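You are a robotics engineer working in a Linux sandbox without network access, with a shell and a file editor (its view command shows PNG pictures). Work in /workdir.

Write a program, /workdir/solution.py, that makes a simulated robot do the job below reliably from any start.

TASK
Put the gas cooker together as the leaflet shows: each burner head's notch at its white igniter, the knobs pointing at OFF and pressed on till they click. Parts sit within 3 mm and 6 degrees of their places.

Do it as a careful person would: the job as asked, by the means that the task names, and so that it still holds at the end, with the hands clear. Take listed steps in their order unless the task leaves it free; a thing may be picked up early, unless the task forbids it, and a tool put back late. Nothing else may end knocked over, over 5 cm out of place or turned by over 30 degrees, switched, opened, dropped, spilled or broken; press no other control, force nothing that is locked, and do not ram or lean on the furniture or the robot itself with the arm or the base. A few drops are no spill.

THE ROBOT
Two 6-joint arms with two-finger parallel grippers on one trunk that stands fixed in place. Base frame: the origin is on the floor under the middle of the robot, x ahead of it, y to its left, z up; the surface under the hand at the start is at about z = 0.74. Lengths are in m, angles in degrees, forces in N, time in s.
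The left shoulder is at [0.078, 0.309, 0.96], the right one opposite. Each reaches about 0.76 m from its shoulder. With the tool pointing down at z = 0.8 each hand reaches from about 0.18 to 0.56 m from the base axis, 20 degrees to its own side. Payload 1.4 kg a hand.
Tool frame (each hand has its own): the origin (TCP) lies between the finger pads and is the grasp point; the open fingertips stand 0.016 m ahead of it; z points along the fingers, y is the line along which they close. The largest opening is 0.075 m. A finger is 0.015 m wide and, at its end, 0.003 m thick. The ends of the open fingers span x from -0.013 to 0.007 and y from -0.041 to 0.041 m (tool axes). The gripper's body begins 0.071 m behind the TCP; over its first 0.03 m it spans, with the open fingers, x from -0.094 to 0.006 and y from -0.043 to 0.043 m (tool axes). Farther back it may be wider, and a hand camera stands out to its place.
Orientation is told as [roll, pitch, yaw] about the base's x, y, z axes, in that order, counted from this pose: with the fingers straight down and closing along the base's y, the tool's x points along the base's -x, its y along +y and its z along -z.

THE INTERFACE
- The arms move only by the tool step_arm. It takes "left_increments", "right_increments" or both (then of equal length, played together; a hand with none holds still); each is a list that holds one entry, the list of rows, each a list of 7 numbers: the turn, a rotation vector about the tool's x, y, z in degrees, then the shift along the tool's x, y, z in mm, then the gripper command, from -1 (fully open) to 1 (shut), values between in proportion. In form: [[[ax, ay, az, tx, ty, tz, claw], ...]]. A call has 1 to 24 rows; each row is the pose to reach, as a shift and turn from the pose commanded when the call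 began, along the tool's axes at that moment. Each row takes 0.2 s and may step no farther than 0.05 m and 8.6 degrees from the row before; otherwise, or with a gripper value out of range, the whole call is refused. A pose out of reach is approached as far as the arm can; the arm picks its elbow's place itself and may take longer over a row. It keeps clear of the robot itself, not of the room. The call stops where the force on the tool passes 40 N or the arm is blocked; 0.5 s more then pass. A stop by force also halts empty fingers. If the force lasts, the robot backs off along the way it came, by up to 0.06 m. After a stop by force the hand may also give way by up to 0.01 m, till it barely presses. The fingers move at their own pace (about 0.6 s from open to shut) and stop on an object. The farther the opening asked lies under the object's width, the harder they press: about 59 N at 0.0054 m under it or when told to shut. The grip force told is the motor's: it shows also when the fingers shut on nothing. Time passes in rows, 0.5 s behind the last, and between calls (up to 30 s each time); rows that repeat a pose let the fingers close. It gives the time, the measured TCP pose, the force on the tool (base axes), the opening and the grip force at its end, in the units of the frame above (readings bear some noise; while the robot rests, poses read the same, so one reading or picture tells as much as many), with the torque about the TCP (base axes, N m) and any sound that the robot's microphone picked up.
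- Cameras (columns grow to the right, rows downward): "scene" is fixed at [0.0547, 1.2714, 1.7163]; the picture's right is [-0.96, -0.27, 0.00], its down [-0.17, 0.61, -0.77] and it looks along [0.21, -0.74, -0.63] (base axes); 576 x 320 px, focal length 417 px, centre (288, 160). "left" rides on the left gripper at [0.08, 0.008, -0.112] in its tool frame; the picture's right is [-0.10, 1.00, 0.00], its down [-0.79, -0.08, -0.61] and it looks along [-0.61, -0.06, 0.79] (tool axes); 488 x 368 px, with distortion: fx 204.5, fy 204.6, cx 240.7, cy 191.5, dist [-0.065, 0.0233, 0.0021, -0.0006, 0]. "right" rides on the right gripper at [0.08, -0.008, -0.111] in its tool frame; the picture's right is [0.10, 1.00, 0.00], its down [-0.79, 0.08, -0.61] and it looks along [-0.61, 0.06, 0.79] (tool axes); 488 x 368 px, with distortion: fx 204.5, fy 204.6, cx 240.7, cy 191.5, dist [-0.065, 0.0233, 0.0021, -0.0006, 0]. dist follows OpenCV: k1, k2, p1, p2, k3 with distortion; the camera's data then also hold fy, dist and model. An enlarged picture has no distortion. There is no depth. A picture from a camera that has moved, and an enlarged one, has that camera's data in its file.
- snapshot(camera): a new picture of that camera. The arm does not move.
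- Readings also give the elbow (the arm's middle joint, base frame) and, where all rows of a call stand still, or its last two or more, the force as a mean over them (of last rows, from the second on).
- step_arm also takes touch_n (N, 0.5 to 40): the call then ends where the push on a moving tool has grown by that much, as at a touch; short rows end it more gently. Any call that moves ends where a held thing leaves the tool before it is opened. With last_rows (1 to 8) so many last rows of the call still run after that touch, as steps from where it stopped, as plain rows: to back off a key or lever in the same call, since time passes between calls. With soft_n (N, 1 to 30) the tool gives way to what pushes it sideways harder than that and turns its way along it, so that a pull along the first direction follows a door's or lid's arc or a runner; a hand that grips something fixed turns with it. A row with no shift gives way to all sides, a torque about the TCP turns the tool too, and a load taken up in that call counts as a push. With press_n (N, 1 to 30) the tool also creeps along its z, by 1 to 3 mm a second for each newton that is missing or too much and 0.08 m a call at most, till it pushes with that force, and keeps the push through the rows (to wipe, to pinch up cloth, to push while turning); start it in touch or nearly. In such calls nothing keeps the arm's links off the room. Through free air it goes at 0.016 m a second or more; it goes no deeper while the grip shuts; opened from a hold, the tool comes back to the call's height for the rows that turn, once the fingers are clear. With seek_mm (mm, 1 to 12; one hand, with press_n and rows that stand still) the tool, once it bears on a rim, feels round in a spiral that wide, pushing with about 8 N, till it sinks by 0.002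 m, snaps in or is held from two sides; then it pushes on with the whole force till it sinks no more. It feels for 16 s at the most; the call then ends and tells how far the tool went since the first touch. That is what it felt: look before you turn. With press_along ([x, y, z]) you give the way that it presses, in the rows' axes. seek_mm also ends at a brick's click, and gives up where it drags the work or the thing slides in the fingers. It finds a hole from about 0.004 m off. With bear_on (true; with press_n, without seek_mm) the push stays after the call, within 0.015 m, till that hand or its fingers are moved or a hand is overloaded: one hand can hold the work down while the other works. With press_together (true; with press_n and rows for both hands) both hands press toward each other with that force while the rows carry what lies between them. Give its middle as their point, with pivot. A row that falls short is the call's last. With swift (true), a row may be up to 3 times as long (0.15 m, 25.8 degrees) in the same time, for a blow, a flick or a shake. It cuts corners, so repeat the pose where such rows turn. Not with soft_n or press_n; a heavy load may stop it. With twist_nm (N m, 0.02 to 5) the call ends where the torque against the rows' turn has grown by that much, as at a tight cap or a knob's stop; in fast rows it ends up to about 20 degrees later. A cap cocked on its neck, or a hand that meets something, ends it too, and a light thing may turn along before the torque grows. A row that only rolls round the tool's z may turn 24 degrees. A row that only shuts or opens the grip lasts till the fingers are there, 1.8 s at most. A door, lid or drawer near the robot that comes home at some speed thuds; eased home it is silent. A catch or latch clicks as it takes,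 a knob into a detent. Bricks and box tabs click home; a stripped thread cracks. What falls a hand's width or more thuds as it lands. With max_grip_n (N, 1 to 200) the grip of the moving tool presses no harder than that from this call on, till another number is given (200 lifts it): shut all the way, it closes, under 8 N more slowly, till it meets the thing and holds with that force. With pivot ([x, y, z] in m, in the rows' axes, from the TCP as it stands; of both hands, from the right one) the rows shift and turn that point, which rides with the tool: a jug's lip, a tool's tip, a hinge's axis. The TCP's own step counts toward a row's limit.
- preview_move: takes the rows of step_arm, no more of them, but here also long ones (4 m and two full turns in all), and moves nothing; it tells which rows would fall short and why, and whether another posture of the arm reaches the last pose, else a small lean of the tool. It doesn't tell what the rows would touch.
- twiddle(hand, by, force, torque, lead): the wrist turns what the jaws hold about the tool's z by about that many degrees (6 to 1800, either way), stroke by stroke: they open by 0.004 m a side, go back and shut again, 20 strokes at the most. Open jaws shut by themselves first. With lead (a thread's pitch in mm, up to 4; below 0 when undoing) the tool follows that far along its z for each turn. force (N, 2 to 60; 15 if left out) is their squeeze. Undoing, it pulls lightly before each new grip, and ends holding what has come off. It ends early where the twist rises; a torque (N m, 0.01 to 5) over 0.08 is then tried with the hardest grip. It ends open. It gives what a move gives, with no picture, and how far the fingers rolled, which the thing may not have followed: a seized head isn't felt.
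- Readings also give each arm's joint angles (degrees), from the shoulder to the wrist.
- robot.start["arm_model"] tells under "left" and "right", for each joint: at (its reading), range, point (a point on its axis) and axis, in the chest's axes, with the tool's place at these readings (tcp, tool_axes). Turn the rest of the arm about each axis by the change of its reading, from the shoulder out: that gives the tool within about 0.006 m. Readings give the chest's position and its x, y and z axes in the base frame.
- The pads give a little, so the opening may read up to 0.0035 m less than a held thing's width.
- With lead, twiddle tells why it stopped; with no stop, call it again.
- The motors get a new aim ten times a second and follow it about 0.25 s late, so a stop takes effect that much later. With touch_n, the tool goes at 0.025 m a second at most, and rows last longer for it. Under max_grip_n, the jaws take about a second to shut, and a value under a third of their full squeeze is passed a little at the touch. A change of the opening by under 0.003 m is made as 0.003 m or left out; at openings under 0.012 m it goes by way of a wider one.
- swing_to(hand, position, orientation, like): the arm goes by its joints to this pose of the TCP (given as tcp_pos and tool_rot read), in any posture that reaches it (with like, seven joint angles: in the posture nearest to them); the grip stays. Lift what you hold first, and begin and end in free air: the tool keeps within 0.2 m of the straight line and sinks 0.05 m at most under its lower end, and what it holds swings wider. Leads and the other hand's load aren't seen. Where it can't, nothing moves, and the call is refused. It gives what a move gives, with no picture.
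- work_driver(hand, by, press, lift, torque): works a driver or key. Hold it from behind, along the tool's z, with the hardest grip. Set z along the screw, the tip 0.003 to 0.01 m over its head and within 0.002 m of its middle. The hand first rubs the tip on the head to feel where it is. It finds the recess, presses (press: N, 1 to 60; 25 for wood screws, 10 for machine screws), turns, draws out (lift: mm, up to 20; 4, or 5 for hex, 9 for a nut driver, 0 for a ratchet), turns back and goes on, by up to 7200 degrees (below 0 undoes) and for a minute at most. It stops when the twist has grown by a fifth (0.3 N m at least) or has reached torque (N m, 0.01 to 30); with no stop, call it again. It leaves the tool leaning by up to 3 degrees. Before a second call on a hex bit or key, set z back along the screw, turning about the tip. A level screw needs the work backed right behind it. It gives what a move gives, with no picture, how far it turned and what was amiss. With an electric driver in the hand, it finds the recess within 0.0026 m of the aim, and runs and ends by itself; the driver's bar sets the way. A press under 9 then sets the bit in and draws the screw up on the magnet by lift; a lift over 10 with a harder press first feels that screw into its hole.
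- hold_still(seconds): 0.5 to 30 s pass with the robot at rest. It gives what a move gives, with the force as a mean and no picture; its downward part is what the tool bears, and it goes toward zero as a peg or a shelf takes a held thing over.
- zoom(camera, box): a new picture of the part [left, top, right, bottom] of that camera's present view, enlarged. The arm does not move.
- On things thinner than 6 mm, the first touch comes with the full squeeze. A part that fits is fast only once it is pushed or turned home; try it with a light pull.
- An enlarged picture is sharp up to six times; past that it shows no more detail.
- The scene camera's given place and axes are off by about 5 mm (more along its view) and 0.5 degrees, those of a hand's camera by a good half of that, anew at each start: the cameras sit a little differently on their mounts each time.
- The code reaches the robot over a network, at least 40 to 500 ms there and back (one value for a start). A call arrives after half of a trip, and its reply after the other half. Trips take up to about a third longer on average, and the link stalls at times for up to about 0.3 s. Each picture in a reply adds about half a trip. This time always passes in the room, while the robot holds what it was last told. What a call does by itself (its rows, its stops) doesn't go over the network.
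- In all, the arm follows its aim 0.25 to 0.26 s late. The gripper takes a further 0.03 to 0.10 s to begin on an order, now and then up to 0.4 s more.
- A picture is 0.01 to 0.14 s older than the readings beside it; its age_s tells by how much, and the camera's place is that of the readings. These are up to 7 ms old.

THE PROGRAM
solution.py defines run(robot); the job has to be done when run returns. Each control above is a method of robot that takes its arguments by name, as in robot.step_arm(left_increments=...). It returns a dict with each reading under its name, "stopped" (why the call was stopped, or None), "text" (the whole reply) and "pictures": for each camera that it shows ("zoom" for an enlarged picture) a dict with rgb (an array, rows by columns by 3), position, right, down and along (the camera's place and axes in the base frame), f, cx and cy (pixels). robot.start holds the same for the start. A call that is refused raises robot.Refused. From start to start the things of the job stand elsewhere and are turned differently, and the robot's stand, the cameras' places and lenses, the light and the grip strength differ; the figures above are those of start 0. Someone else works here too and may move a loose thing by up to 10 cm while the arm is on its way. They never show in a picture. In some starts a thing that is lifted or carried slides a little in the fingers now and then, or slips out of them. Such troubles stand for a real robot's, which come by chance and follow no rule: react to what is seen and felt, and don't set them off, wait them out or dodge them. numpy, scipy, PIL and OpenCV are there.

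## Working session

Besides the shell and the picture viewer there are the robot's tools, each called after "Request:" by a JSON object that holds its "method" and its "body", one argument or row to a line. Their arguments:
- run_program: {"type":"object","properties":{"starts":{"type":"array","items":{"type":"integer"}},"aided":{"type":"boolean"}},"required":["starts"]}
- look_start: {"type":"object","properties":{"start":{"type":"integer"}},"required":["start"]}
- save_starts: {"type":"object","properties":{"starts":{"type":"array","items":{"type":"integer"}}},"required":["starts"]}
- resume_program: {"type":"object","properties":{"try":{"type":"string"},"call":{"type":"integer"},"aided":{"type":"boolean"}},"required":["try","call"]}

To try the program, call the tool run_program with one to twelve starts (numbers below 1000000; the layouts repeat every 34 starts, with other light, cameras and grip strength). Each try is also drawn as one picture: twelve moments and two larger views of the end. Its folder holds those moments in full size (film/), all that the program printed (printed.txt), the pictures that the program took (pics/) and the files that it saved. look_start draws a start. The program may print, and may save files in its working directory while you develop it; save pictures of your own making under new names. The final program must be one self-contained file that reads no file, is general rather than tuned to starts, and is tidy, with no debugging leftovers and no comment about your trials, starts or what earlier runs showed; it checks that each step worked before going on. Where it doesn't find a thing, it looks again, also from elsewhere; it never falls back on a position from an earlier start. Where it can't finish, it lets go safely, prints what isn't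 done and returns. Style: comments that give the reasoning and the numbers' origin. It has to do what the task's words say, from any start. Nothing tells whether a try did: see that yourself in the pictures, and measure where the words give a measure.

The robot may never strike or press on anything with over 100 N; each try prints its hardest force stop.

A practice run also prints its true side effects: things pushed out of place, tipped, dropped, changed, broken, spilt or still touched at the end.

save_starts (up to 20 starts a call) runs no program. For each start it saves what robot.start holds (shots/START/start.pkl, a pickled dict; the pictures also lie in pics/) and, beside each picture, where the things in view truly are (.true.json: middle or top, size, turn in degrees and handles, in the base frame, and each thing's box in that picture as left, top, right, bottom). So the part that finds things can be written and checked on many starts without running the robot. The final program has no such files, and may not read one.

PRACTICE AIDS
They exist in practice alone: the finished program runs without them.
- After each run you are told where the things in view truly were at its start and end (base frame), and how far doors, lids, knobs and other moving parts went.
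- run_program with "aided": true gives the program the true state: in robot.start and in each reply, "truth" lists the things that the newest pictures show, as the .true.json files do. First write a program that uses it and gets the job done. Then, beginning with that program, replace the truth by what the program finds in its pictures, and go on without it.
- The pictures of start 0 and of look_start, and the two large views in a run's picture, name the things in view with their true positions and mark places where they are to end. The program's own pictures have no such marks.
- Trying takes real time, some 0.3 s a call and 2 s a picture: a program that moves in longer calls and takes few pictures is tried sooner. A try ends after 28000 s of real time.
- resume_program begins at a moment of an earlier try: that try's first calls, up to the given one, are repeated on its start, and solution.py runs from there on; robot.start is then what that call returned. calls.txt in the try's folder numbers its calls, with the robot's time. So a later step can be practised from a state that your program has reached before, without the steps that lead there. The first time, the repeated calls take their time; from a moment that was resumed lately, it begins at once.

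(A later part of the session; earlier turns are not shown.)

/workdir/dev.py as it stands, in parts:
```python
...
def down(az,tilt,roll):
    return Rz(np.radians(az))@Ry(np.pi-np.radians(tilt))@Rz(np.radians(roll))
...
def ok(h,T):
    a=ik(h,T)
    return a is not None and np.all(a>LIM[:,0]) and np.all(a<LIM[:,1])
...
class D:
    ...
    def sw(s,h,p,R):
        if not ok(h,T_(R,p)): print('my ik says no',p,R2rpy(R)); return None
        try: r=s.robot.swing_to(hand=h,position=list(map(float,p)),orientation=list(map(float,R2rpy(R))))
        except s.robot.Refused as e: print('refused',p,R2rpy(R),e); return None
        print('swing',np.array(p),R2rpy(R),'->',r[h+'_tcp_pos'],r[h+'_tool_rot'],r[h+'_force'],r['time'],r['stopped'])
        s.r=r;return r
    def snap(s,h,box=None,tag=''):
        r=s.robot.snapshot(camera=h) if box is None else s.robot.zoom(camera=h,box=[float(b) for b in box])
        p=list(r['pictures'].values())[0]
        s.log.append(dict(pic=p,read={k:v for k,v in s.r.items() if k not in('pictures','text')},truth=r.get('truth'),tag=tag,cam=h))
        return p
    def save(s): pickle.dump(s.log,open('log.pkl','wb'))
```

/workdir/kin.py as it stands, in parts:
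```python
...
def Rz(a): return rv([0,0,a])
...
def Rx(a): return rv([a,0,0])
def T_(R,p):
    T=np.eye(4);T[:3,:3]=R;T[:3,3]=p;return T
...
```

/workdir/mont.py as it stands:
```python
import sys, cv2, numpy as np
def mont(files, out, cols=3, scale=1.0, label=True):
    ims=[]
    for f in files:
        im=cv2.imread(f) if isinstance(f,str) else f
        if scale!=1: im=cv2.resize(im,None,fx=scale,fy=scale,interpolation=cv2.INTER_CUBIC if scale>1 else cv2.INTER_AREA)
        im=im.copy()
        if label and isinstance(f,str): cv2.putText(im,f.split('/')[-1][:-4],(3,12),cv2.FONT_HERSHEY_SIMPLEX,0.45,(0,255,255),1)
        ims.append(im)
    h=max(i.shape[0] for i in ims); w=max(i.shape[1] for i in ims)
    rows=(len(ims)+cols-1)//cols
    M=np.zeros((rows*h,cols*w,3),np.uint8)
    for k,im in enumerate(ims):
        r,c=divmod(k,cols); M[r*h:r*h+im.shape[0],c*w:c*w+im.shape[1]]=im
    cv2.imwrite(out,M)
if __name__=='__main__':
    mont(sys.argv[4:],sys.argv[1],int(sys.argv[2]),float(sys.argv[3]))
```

```bash
cd /workdir; head -c 2500 runs/006_start2/printed.txt; ls runs/006_start2/pics/*zoom.png | wc -l; python3 mont.py tmp/m.png 4 1.0 $(ls runs/006_start2/pics/*zoom.png | head -12);python3 mont.py tmp/m2.png 4 1.0 $(ls runs/006_start2/pics/*zoom.png | tail -n +13) $(ls runs/006_start2/pics/*left.png | tail -1)
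```

```text
[{'name': 'gas cooker', 'centre': [0.559, 0.215, 0.786], 'size': [0.422, 0.25, 0.093], 'yaw': -91.0, 'tilt': 0, 'foot_top_z': [0.74, 0.833]}, {'name': 'burner tray', 'centre': [0.386, 0.592, 0.747], 'size': [0.136, 0.136, 0.014], 'yaw': 164.0, 'tilt': 0, 'foot_top_z': [0.74, 0.754]}, {'name': 'large burner head', 'centre': [0.31, -0.032, 0.753], 'size': [0.057, 0.057, 0.026], 'yaw': 10.0, 'tilt': 0, 'foot_top_z': [0.74, 0.766]}, {'name': 'brass flame ring', 'centre': [0.325, 0.053, 0.747], 'size': [0.058, 0.058, 0.015], 'yaw': 177.0, 'tilt': 0, 'foot_top_z': [0.74, 0.755]}, {'name': 'large burner cap', 'centre': [0.366, 0.431, 0.747], 'size': [0.059, 0.059, 0.014], 'yaw': 173.0, 'tilt': 0, 'foot_top_z': [0.74, 0.754]}, {'name': 'pan support', 'centre': [0.596, 0.623, 0.77], 'size': [0.146, 0.146, 0.06], 'yaw': 95.0, 'tilt': 0, 'foot_top_z': [0.74, 0.8]}, {'name': 'burner tray', 'centre': [0.449, -0.191, 0.747], 'size': [0.136, 0.136, 0.014], 'yaw': -144.0, 'tilt': 0, 'foot_top_z': [0.74, 0.754]}, {'name': 'small burner head', 'centre': [0.335, 0.324, 0.753], 'size': [0.045, 0.045, 0.026], 'yaw': 102.0, 'tilt': 0, 'foot_top_z': [0.74, 0.766]}, {'name': 'small burner cap', 'centre': [0.354, 0.132, 0.747], 'size': [0.047, 0.047, 0.014], 'yaw': -100.0, 'tilt': 0, 'foot_top_z': [0.74, 0.754]}, {'name': 'pan support', 'centre': [0.674, -0.151, 0.77], 'size': [0.146, 0.146, 0.06], 'yaw': 50.0, 'tilt': 0, 'foot_top_z': [0.74, 0.8]}, {'name': 'control knob', 'centre': [0.348, 0.202, 0.75], 'size': [0.036, 0.034, 0.021], 'yaw': 95.0, 'tilt': 0, 'foot_top_z': [0.74, 0.761]}, {'name': 'control knob', 'centre': [0.374, 0.259, 0.75], 'size': [0.036, 0.034, 0.021], 'yaw': 179.0, 'tilt': 0, 'foot_top_z': [0.74, 0.761]}]
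swing [ 0.3  -0.35  1.  ] [0. 0. 0.] -> [0.3047, -0.3508, 0.9989] [-0.6, -0.4, -0.4] [-0.3, 1.0, -1.1] 1.4 None
my ik says no [0.386, 0.55, 0.95] [-0. -0. 40.]
swing [0.4013 0.6049 0.82  ] [-0. -0. 40.] -> [0.4009, 0.6037, 0.8258] [0.3, 0.1, 39.5] [-10.4, -9.8, -0.7] 2.9 None
swing [0.3554 0.5663 0.82  ] [  0. -25.  40.] -> [0.3551, 0.5658, 0.8154] [0.3, -24.0, 39.7] [4.7, 4.8, -2.4] 6.0 None
my ik says no [0.4626 0.6563 0.87  ] [ 0. 25. 40.]
swing [0.45 0.55 0.9 ] [  0. -10.  40.] -> [0.4495, 0.5493, 0.9041] [-0.6, -10.6, 39.7] [-8.2, -4.8, -2.2] 9.1 None
swing [0.5614 0.603  0.87  ] [  0. -30.  30.] -> [0.5578, 0.6039, 0.8791] [0.3, -29.9, 30.5] [-12.6, -6.8, -0.8] 10.1 None
swing [0.4834 0.558  0.82  ] [  0. -35.  30.] -> [0.4784, 0.5554, 0.8087] [0.1, 21
```

View /workdir/tmp/m.png

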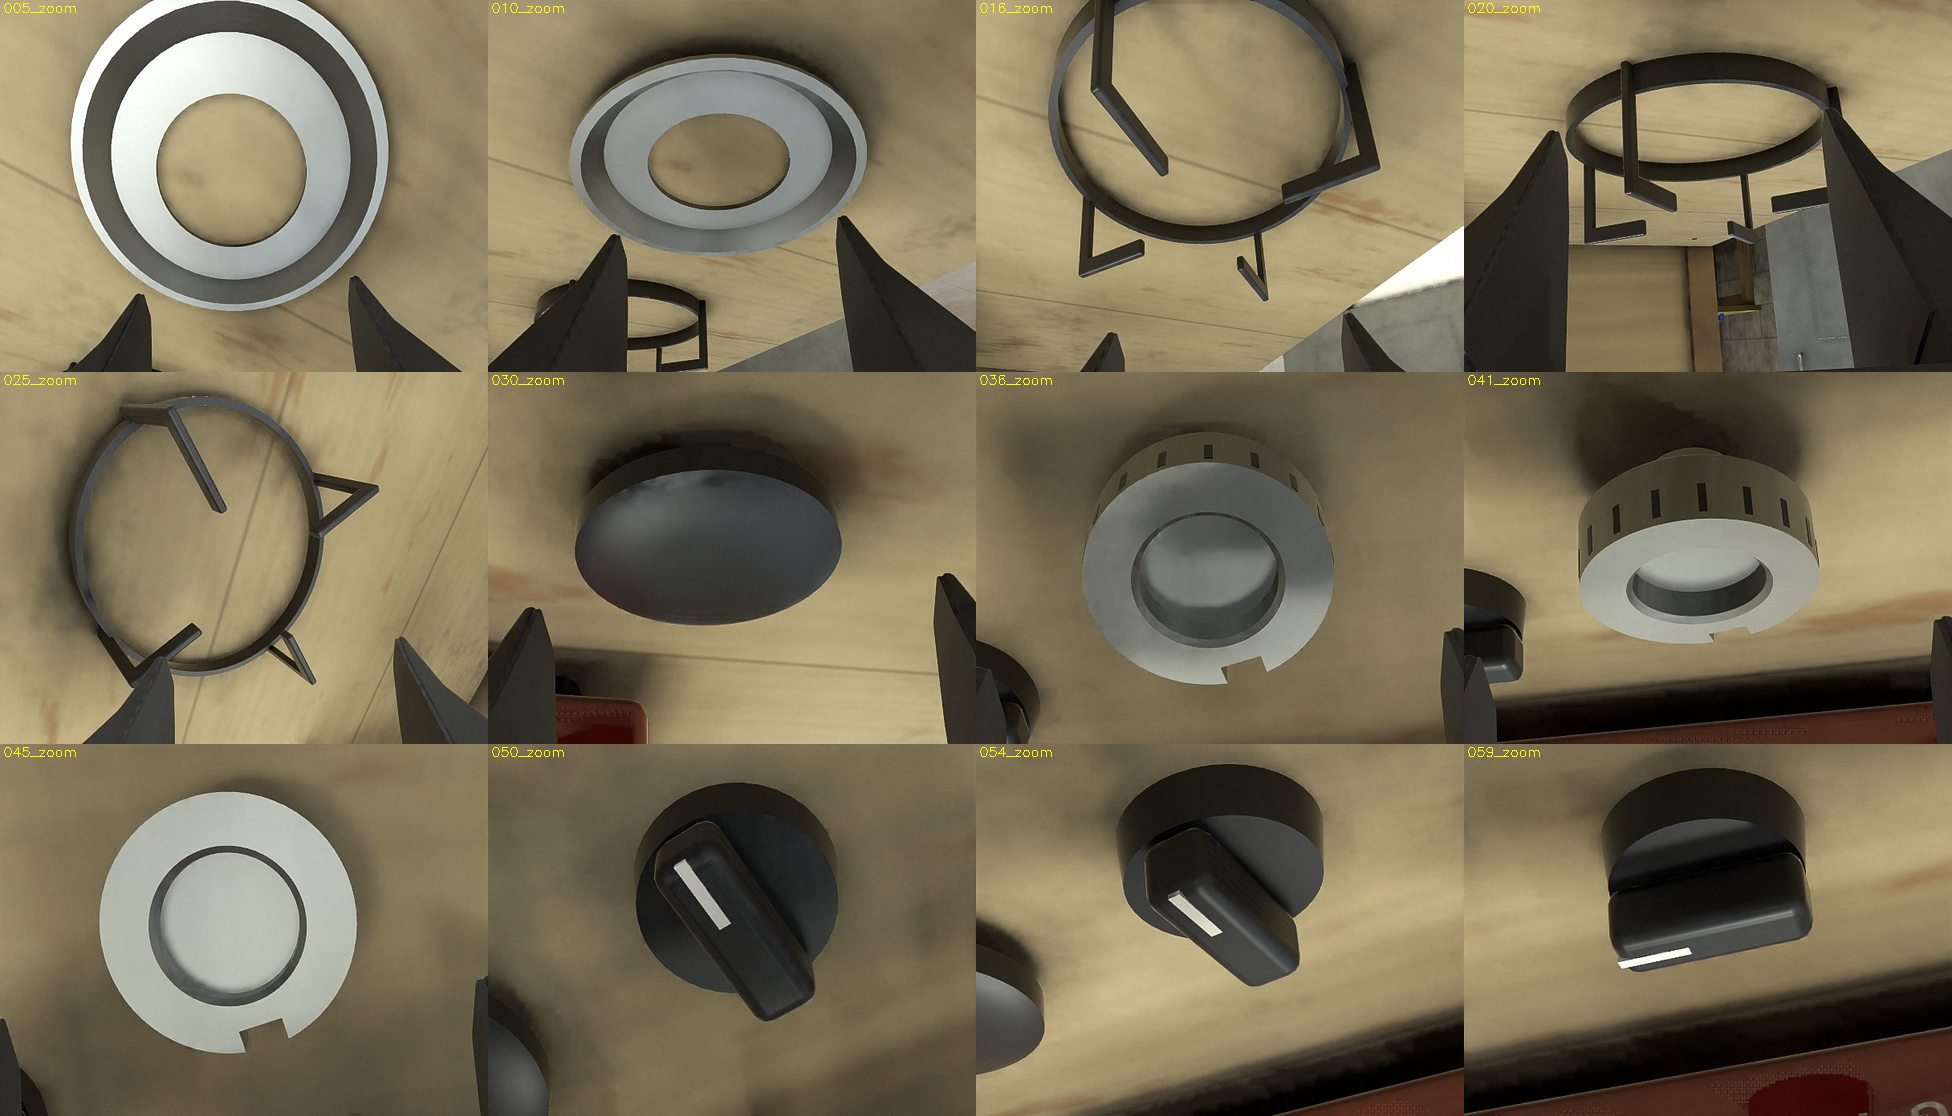

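View /workdir/tmp/m2.png

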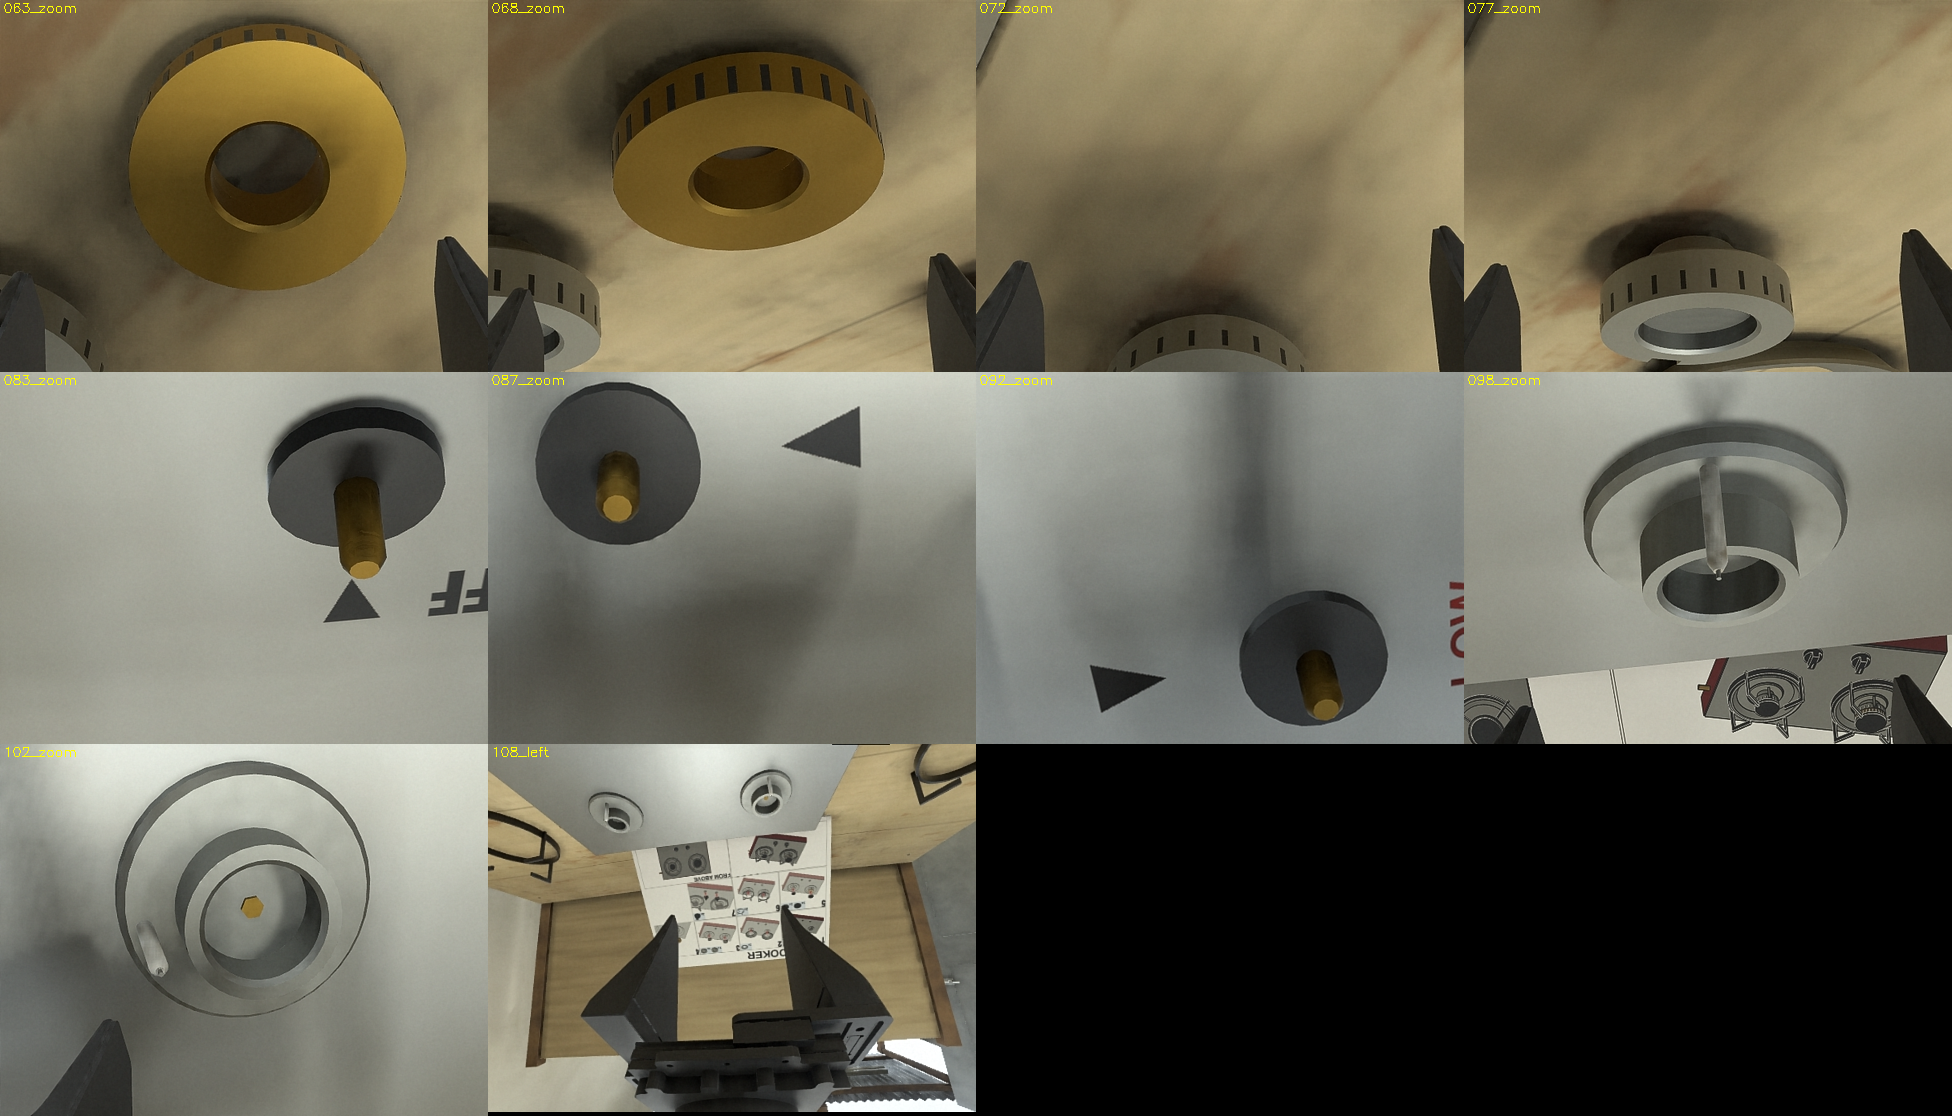

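```bash
cd /workdir; cat > solution.py <<'EOF'
import sys
sys.path.insert(0,'/workdir')
from dev import *
def run(robot):
    d=D(robot)
    ck=robot.start['truth'][0];C=np.array(ck['centre']);C[2]=.8
    rng=np.random.default_rng(1)
    d.sw('right',[.3,-.35,1.0],down(0,0,0))
    # leaflet
    d.sw('left',[C[0]-.04,C[1],.93],down(0,30,0))
    p=d.snap('left',tag='leaf')
    for b in ([150,100,330,235],[160,110,250,178],[240,110,330,178]): d.snap('left',b,tag='leaf')
    n=0
    while n<40:
        az=rng.uniform(-40,40);tilt=rng.uniform(-15,35);roll=rng.uniform(-100,100) if n%2 else rng.uniform(-25,25)
        R=down(az,tilt,0)@Rx(np.radians(rng.uniform(-20,20)))@Rz(np.radians(roll))
        p=C+[rng.uniform(-.25,.04),rng.uniform(-.2,.2),rng.uniform(.09,.2)]
        if not ok('left',T_(R,p)): continue
        cam=p+R@[.08,0,-.112];al=R@[-.45,-.06,.89];hit=cam+al*(.8-cam[2])/al[2]
        if cam[2]<.92 or abs(hit[0]-C[0])>.14 or abs(hit[1]-C[1])>.14: continue
        if d.sw('left',p,R) is None: continue
        d.r=robot.hold_still(seconds=.5)
        d.snap('left',[70,0,410,256],tag='cal');d.log[-1]['cmd']=T_(R,p)
        n+=1
    # small steps
    steps=[]
    for p,R in (([.45,.25,.9],down(0,0,0)),([.58,.2,.9],down(-10,30,0))):
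        d.sw('left',p,R);T=T_(R,p)
        for ax in (2,0,1):
            for s in [-1]*8+[1]*16+[-1]*8:
                v=np.zeros(3);v[ax]=s*.002
                t=T[:3,:3].T@v*1000
                r=robot.step_arm(left_increments=[[[0,0,0,*map(float,t),-1]]])
                T=T_(T[:3,:3],T[:3,3]+v)
                steps.append((T,{k:v for k,v in r.items() if k not in('pictures','text','truth')}))
    pickle.dump(steps,open('steps.pkl','wb'))
    d.save()
EOF
```

```text
(no output)
```

Request:
{"method": "run_program", "body": {
  "starts": [2,5,10],
  "aided": true
}}

```text
start 2: the program ran to its end; ended at 276 s after 320 calls; force stops 0; side effects: none; picture: runs/007_start2/film.png
truly, at the start (base frame, m): gas cooker middle [0.559, 0.215, 0.786], turned -91.0 degrees; burner tray middle [0.386, 0.592, 0.747], turned 164.0 degrees; large burner head middle [0.31, -0.032, 0.753], turned 10.0 degrees; brass flame ring middle [0.325, 0.053, 0.747], turned 177.0 degrees; large burner cap middle [0.366, 0.431, 0.747], turned 173.0 degrees; pan support middle [0.596, 0.623, 0.77], turned 95.0 degrees; burner tray middle [0.449, -0.191, 0.747], turned -144.0 degrees; small burner head middle [0.335, 0.324, 0.753], turned 102.0 degrees; small burner cap middle [0.354, 0.132, 0.747], turned -100.0 degrees; pan support middle [0.674, -0.151, 0.77], turned 50.0 degrees; control knob middle [0.348, 0.202, 0.75], turned 95.0 degrees; control knob middle [0.374, 0.259, 0.75], turned 179.0 degrees
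truly, at the end (base frame, m): gas cooker middle [0.559, 0.215, 0.786], turned -91.0 degrees; burner tray middle [0.386, 0.592, 0.747], turned 164.0 degrees; large burner head middle [0.31, -0.032, 0.753], turned 10.0 degrees; brass flame ring middle [0.325, 0.053, 0.747], turned 177.0 degrees; large burner cap middle [0.366, 0.431, 0.747], turned 173.0 degrees; pan support middle [0.596, 0.623, 0.77], turned 95.0 degrees; burner tray middle [0.449, -0.191, 0.747], turned -144.0 degrees; small burner head middle [0.335, 0.324, 0.753], turned 102.0 degrees; small burner cap middle [0.354, 0.132, 0.747], turned -100.0 degrees; pan support middle [0.674, -0.151, 0.77], turned 50.0 degrees; control knob middle [0.348, 0.202, 0.75], turned 95.0 degrees; control knob middle [0.374, 0.259, 0.75], turned 179.0 degrees; cooker leaflet middle [0.829, 0.268, 0.873], turned -88.0 degrees
 64.3 None
swing [0.4652 0.3701 0.9707] [-18.5654 -12.3611  22.7229] -> [0.4637, 0.3708, 0.9721] [-18.0, -13.1, 22.2] [-8.2, -3.1, -3.4] 66.9 None
swing [0.349  0.1847 0.9488] [-15.0885  -8.8757  -5.9669] -> [0.3511, 0.1848, 0.9478] [-15.4, -8.6, -6.3] [8.4, -1.4, 2.6] 69.5 None
swing [0.5082 0.1467 0.9568] [  3.3907 -14.9152  -4.8632] -> [0.5095, 0.1472, 0.9653] [2.4, -16.0, -5.0] [4.0, -1.2, 3.3] 72.4 None
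swing [0.4204 0.1096 0.8939] [  0.8331 -20.3048   1.9056] -> [0.4218, 0.1086, 0.8903] [0.6, -19.6, 1.4] [6.7, -3.2, 0.1] 75.2 None
swing [0.3918 0.2587 0.982 ] [-17.9833 -18.8111  50.7569] -> [0.398, 0.2592, 0.9834] [-18.5, -20.0, 50.7] [5.0, -0.7, 0.4] 77.7 None
swing [0.4773 0.3406 0.9139] [  2.6046 -14.9106 -24.0365] -> [0.475, 0.3399, 0.9167] [3.0, -15.0, -24.1] [0.0, -0.4, -0.2] 80.4 None
swing [0.414  0.1306 0.9692] [-12.1349  14.0588  62.1027] -> [0.4181, 0.1311, 0.9647] [-12.0, 13.6, 61.8] [8.7, -0.8, 0.1] 83.2 None
swing [0.4839 0.271  0.9376] [ -2.8853  -8.8706 -22.1913] -> [0.483, 0.2684, 0.9411] [-3.4, -9.6, -21.9] [-8.6, 0.1, -3.0] 86.0 None
swing [0.5207 0.1873 0.9207] [ 26.8615   0.4289 -55.0993] -> [0.5209, 0.1819, 0.9273] [26.9, -1.0, -55.5] [4.2, -3.6, 2.0] 88.4 None
swing [0.4014 0.3104 0.9306] [-11.8515   0.1693  38.3477] -> [0.4067, 0.3122, 0.9288] [-11.7, -0.6, 37.7] [4.3, 1.2, -1.6] 91.0 None
swing [0.5413 0.1481 0.9274] [-23.9154   1.79    80.2462] -> [0.5377, 0.1477, 0.9302] [-23.7, 2.1, 79.6] [-8.9, 1.9, -1.9] 93.6 None
swing [0.4901 0.2478 0.8979] [ -4.074   -6.2754 -11.5293] -> [0.4895, 0.2477, 0.9009] [-3.5, -7.0, -11.2] [-1.2, -0.1, -0.5] 96.4 None
swing [0.5465 0.0924 0.9905] [-22.6399  -3.6155  81.3264] -> [0.5448, 0.092, 0.978] [-21.0, -3.7, 80.6] [-6.7, 2.9, -5.7] 99.3 None
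swing [0.3118 0.1458 0.9924] [ 28.0101 -21.4292 -39.3286] -> [0.3125, 0.1438, 0.9905] [27.6, -20.9, -39.0] [4.1, -5.2, 3.4] 102.1 None
swing [0.4241 0.0993 0.9367] [-18.7684   7.8085  68.8078] -> [0.4199, 0.1015, 0.9376] [-18.4, 7.4, 68.6] [-0.1, 0.8, -0.2] 104.8 None
swing [0.3245 0.3506 0.9716] [ 13.8163 -28.7955 -59.8068] -> [0.3295, 0.3531, 0.9726] [14.5, -28.4, -59.4] [3.0, 0.0, 1.2] 107.9 None
swing [0.3918 0.3116 0.984 ] [  9.2535  10.2171 -40.4162] -> [0.3909, 0.3113, 0.9856] [9.0, 9.7, -40.6] [-9.6, 2.1, -3.8] 110.7 None
swing [0.45 0.25 0.9 ] [0. 0. 0.] -> [0.4463, 0.2504, 0.9034] [0.3, 0.3, -0.7] [-9.1, 0.8, -1.8] 113.1 None
swing [0.58 0.2  0.9 ] [ -0. -30. -10.] -> [0.5776, 0.2, 0.9032] [-0.5, -29.8, -9.4] [-11.1, 1.7, -2.0] 195.1 None

start 5: the program ran to its end; ended at 302 s after 320 calls; force stops 0; side effects: none; picture: runs/007_start5/film.png
truly, at the start (base frame, m): gas cooker middle [0.539, 0.224, 0.786], turned 92.0 degrees; burner tray middle [0.342, 0.565, 0.747], turned 26.0 degrees; large burner head middle [0.264, -0.104, 0.753], turned 168.0 degrees; brass flame ring middle [0.373, -0.057, 0.747], turned -38.0 degrees; large burner cap middle [0.28, 0.307, 0.747], turned -82.0 degrees; pan support middle [0.56, 0.559, 0.77], turned 33.0 degrees; burner tray middle [0.396, -0.316, 0.747], turned -154.0 degrees; small burner head middle [0.273, 0.39, 0.753], turned -69.0 degrees; small burner cap middle [0.27, 0.067, 0.747], turned -47.0 degrees; pan support middle [0.584, -0.131, 0.77], turned 92.0 degrees; control knob middle [0.295, 0.155, 0.75], turned -167.0 degrees; control knob middle [0.364, 0.231, 0.75], turned 178.0 degrees
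truly, at the end (base frame, m): gas cooker middle [0.539, 0.224, 0.786], turned 92.0 degrees; burner tray middle [0.342, 0.565, 0.747], turned 26.0 degrees; large burner head middle [0.264, -0.104, 0.753], turned 168.0 degrees; brass flame ring middle [0.373, -0.057, 0.747], turned -38.0 degrees; large burner cap middle [0.28, 0.307, 0.747], turned -82.0 degrees; pan support middle [0.56, 0.559, 0.77], turned 33.0 degrees; burner tray middle [0.396, -0.316, 0.747], turned -154.0 degrees; small burner head middle [0.273, 0.39, 0.753], turned -69.0 degrees; small burner cap middle [0.27, 0.067, 0.747], turned -47.0 degrees; pan support middle [0.584, -0.131, 0.77], turned 92.0 degrees; control knob middle [0.295, 0.155, 0.75], turned -167.0 degrees; control knob middle [0.364, 0.231, 0.75], turned 178.0 degrees; cooker leaflet middle [0.79, 0.161, 0.873], turned -89.0 degrees
8 None
swing [0.3784 0.2294 0.9187] [-9.9769 -4.3188 31.0981] -> [0.3768, 0.2296, 0.9198] [-10.6, -4.3, 30.9] [-7.2, 1.6, -1.7] 73.8 None
swing [0.4109 0.2131 0.978 ] [  5.0907 -13.774    8.7194] -> [0.4095, 0.2125, 0.978] [4.4, -13.6, 9.1] [-7.3, 1.9, -4.7] 76.5 None
swing [0.4504 0.1933 0.9909] [-15.5905   4.224   76.5425] -> [0.4498, 0.1933, 0.9862] [-14.8, 3.7, 76.0] [-1.4, -1.0, -0.1] 79.3 None
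swing [0.3361 0.3121 0.9334] [ 23.0043  -4.8125 -31.1468] -> [0.336, 0.3114, 0.9317] [22.3, -4.4, -30.7] [3.9, -0.6, 1.0] 82.4 None
swing [0.4452 0.3791 0.9707] [-18.5654 -12.3611  22.7229] -> [0.444, 0.3804, 0.9722] [-18.1, -13.1, 22.3] [-3.5, -1.6, -1.1] 85.3 None
swing [0.329  0.1937 0.9488] [-15.0885  -8.8757  -5.9669] -> [0.3309, 0.1924, 0.9487] [-15.5, -8.4, -5.9] [4.8, 0.3, 1.7] 88.1 None
swing [0.4882 0.1557 0.9568] [  3.3907 -14.9152  -4.8632] -> [0.4874, 0.1564, 0.9606] [2.9, -15.3, -4.7] [-11.1, 5.0, -4.7] 91.2 None
swing [0.4004 0.1186 0.8939] [  0.8331 -20.3048   1.9056] -> [0.4003, 0.1189, 0.8898] [1.0, -19.3, 1.8] [8.1, -4.5, -0.9] 94.1 None
swing [0.3718 0.2677 0.982 ] [-17.9833 -18.8111  50.7569] -> [0.3775, 0.2681, 0.9844] [-18.4, -19.8, 50.6] [1.7, -0.9, -0.3] 96.9 None
swing [0.4573 0.3496 0.9139] [  2.6046 -14.9106 -24.0365] -> [0.4569, 0.3492, 0.9173] [3.6, -15.1, -24.2] [-8.7, -2.0, -2.3] 99.8 None
swing [0.394  0.1396 0.9692] [-12.1349  14.0588  62.1027] -> [0.3984, 0.1409, 0.9647] [-12.2, 13.7, 62.1] [6.8, -0.2, 0.0] 103.0 None
swing [0.4639 0.28   0.9376] [ -2.8853  -8.8706 -22.1913] -> [0.463, 0.2768, 0.9408] [-3.3, -9.5, -22.2] [-8.7, -0.5, -2.6] 106.0 None
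swing [0.5007 0.1963 0.9207] [ 26.8615   0.4289 -55.0993] -> [0.5002, 0.1921, 0.9266] [26.7, -0.6, -55.5] [1.8, -2.6, 1.8] 108.7 None
swing [0.3814 0.3194 0.9306] [-11.8515   0.1693  38.3477] -> [0.3855, 0.3214, 0.9268] [-11.5, -0.5, 38.0] [6.8, 1.0, 0.8] 111.6 None
swing [0.5213 0.1571 0.9274] [-23.9154   1.79    80.2462] -> [0.517, 0.1571, 0.9297] [-23.6, 2.0, 79.8] [-5.3, 0.8, -0.1] 114.4 None
swing [0.4701 0.2568 0.8979] [ -4.074   -6.2754 -11.5293] -> [0.4702, 0.2559, 0.9008] [-3.5, -7.0, -11.7] [-9.5, 0.8, -2.2] 117.5 None
swing [0.5265 0.1014 0.9905] [-22.6399  -3.6155  81.3264] -> [0.5245, 0.1013, 0.979] [-20.9, -3.5, 81.0] [-0.8, 0.5, -1.7] 120.6 None
swing [0.45 0.25 0.9 ] [0. 0. 0.] -> [0.4547, 0.2503, 0.9065] [0.2, -1.8, 0.2] [2.5, -0.3, 1.8] 123.6 None
swing [0.58 0.2  0.9 ] [ -0. -30. -10.] -> [0.578, 0.2009, 0.9032] [-0.6, -30.1, -9.2] [-11.4, 3.1, -1.7] 213.2 None

start 10: the program ran to its end; ended at 248 s after 320 calls; force stops 0; side effects: none; picture: runs/007_start10/film.png
truly, at the start (base frame, m): gas cooker middle [0.431, 0.091, 0.786], turned -91.0 degrees; burner tray middle [0.255, 0.505, 0.747], turned -89.0 degrees; large burner head middle [0.245, -0.079, 0.753], turned -94.0 degrees; brass flame ring middle [0.234, 0.031, 0.747], turned 165.0 degrees; large burner cap middle [0.232, 0.252, 0.747], turned -89.0 degrees; pan support middle [0.452, 0.46, 0.77], turned 160.0 degrees; burner tray middle [0.29, -0.269, 0.747], turned 172.0 degrees; small burner head middle [0.215, 0.358, 0.753], turned -66.0 degrees; small burner cap middle [0.426, -0.176, 0.747], turned 160.0 degrees; pan support middle [0.514, -0.33, 0.77], turned 48.0 degrees; control knob middle [0.197, 0.108, 0.75], turned -71.0 degrees; control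 knob middle [0.233, 0.173, 0.75], turned -140.0 degrees
truly, at the end (base frame, m): gas cooker middle [0.431, 0.091, 0.786], turned -91.0 degrees; burner tray middle [0.255, 0.505, 0.747], turned -89.0 degrees; large burner head middle [0.245, -0.079, 0.753], turned -94.0 degrees; brass flame ring middle [0.234, 0.031, 0.747], turned 165.0 degrees; large burner cap middle [0.232, 0.252, 0.747], turned -89.0 degrees; pan support middle [0.452, 0.46, 0.77], turned 160.0 degrees; burner tray middle [0.29, -0.269, 0.747], turned 172.0 degrees; small burner head middle [0.215, 0.358, 0.753], turned -66.0 degrees; small burner cap middle [0.426, -0.176, 0.747], turned 160.0 degrees; pan support middle [0.514, -0.33, 0.77], turned 48.0 degrees; control knob middle [0.197, 0.108, 0.75], turned -71.0 degrees; control knob middle [0.233, 0.173, 0.75], turned -140.0 degrees; cooker leaflet middle [0.712, 0.174, 0.873], turned -85.0 degrees
.8, 0.8, -0.1] 57.9 None
swing [0.2704 0.0964 0.9187] [-9.9769 -4.3188 31.0981] -> [0.2694, 0.0955, 0.9173] [-9.5, -3.3, 30.7] [6.5, -3.2, 1.9] 60.4 None
swing [0.3029 0.0801 0.978 ] [  5.0907 -13.774    8.7194] -> [0.3017, 0.0811, 0.9778] [4.3, -13.3, 9.4] [-3.7, 5.1, -3.1] 62.7 None
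swing [0.3424 0.0603 0.9909] [-15.5905   4.224   76.5425] -> [0.3425, 0.0597, 0.9887] [-15.4, 3.4, 76.1] [4.8, -3.8, 2.6] 64.9 None
swing [0.2281 0.1791 0.9334] [ 23.0043  -4.8125 -31.1468] -> [0.2298, 0.1762, 0.9319] [22.4, -4.7, -30.6] [4.1, -4.2, 0.5] 67.4 None
swing [0.3372 0.2461 0.9707] [-18.5654 -12.3611  22.7229] -> [0.3325, 0.2472, 0.9632] [-17.1, -11.2, 22.0] [0.2, 0.0, -2.5] 69.9 None
swing [0.221  0.0607 0.9488] [-15.0885  -8.8757  -5.9669] -> [0.2222, 0.0591, 0.9542] [-16.3, -9.3, -6.0] [2.5, 0.0, 2.9] 72.3 None
swing [0.3802 0.0227 0.9568] [  3.3907 -14.9152  -4.8632] -> [0.3769, 0.0205, 0.9595] [2.4, -15.0, -4.6] [-6.6, 6.9, -4.0] 74.8 None
swing [0.4335 0.0445 0.9454] [  0.0226 -10.1705  18.3097] -> [0.435, 0.0448, 0.9487] [-0.3, -11.2, 18.0] [3.9, -2.2, 2.5] 76.9 None
swing [0.4655 0.1838 0.9813] [ 27.7229  -7.9547 -96.7972] -> [0.4654, 0.1835, 0.9775] [26.9, -7.3, -96.2] [7.8, -4.2, 3.0] 79.6 None
swing [ 0.2924 -0.0144  0.8939] [  0.8331 -20.3048   1.9056] -> [0.2915, -0.0149, 0.8959] [0.0, -20.2, 1.8] [1.1, -0.6, -0.1] 82.3 None
swing [0.4483 0.265  0.9549] [ 11.218  -15.9743 -94.9372] -> [0.4478, 0.2655, 0.946] [10.2, -15.3, -94.3] [0.5, -1.4, -2.3] 85.1 None
swing [0.2638 0.1347 0.982 ] [  4.3478 -25.4526  -4.4657] -> [0.2639, 0.1344, 0.9815] [4.3, -24.6, -4.7] [2.0, -1.4, 0.8] 87.8 None
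swing [0.3493 0.2166 0.9139] [  3.7888 -14.66   -28.6742] -> [0.3508, 0.2166, 0.9195] [4.5, -15.4, -28.5] [0.1, -0.7, 3.2] 90.0 None
swing [0.286  0.0066 0.9692] [-17.5299   5.9796  31.869 ] -> [0.2878, 0.0096, 0.9681] [-17.6, 5.2, 31.9] [-6.6, 4.3, -3.5] 92.4 None
swing [0.3559 0.147  0.9376] [-5.9192 -7.2177 -0.7614] -> [0.3549, 0.1449, 0.9382] [-6.7, -7.6, -0.5] [-7.3, 1.8, -3.6] 94.7 None
swing [0.3927 0.0633 0.9207] [ 12.4962 -23.9751   7.1385] -> [0.3925, 0.0623, 0.9229] [11.2, -24.1, 7.3] [-5.3, 5.6, -2.0] 96.8 None
swing [0.2472 0.1997 0.9676] [ 32.2926  -8.6202 -48.7183] -> [0.2463, 0.1993, 0.967] [31.6, -7.9, -47.9] [2.5, -3.2, 1.8] 99.2 None
swing [0.45 0.25 0.9 ] [0. 0. 0.] -> [0.4514, 0.253, 0.9025] [0.5, -1.1, -0.4] [-10.7, 1.4, -2.2] 101.7 None
swing [0.58 0.2  0.9 ] [ -0. -30. -10.] -> [0.579, 0.2029, 0.9056] [0.0, -30.4, -9.4] [2.1, 0.5, 0.9] 175.4 None
```

```bash
cd /workdir; ls -lt --time-style=full-iso runs | head -5; python3 mont.py tmp/m.png 4 1.0 $(for r in runs/00[789]*; do ls $r/pics/*png | sed -n 4,7p; done)
```

```text
total 28
drwxr-xr-x 4 agent agent 4096 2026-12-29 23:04:56.362082992 +0000 007_start5
drwxr-xr-x 4 agent agent 4096 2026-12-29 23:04:45.062082515 +0000 007_start2
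drwxr-xr-x 4 agent agent 4096 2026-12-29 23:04:33.766082039 +0000 007_start10
drwxr-xr-x 4 agent agent 4096 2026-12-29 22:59:11.202068434 +0000 006_start2
```

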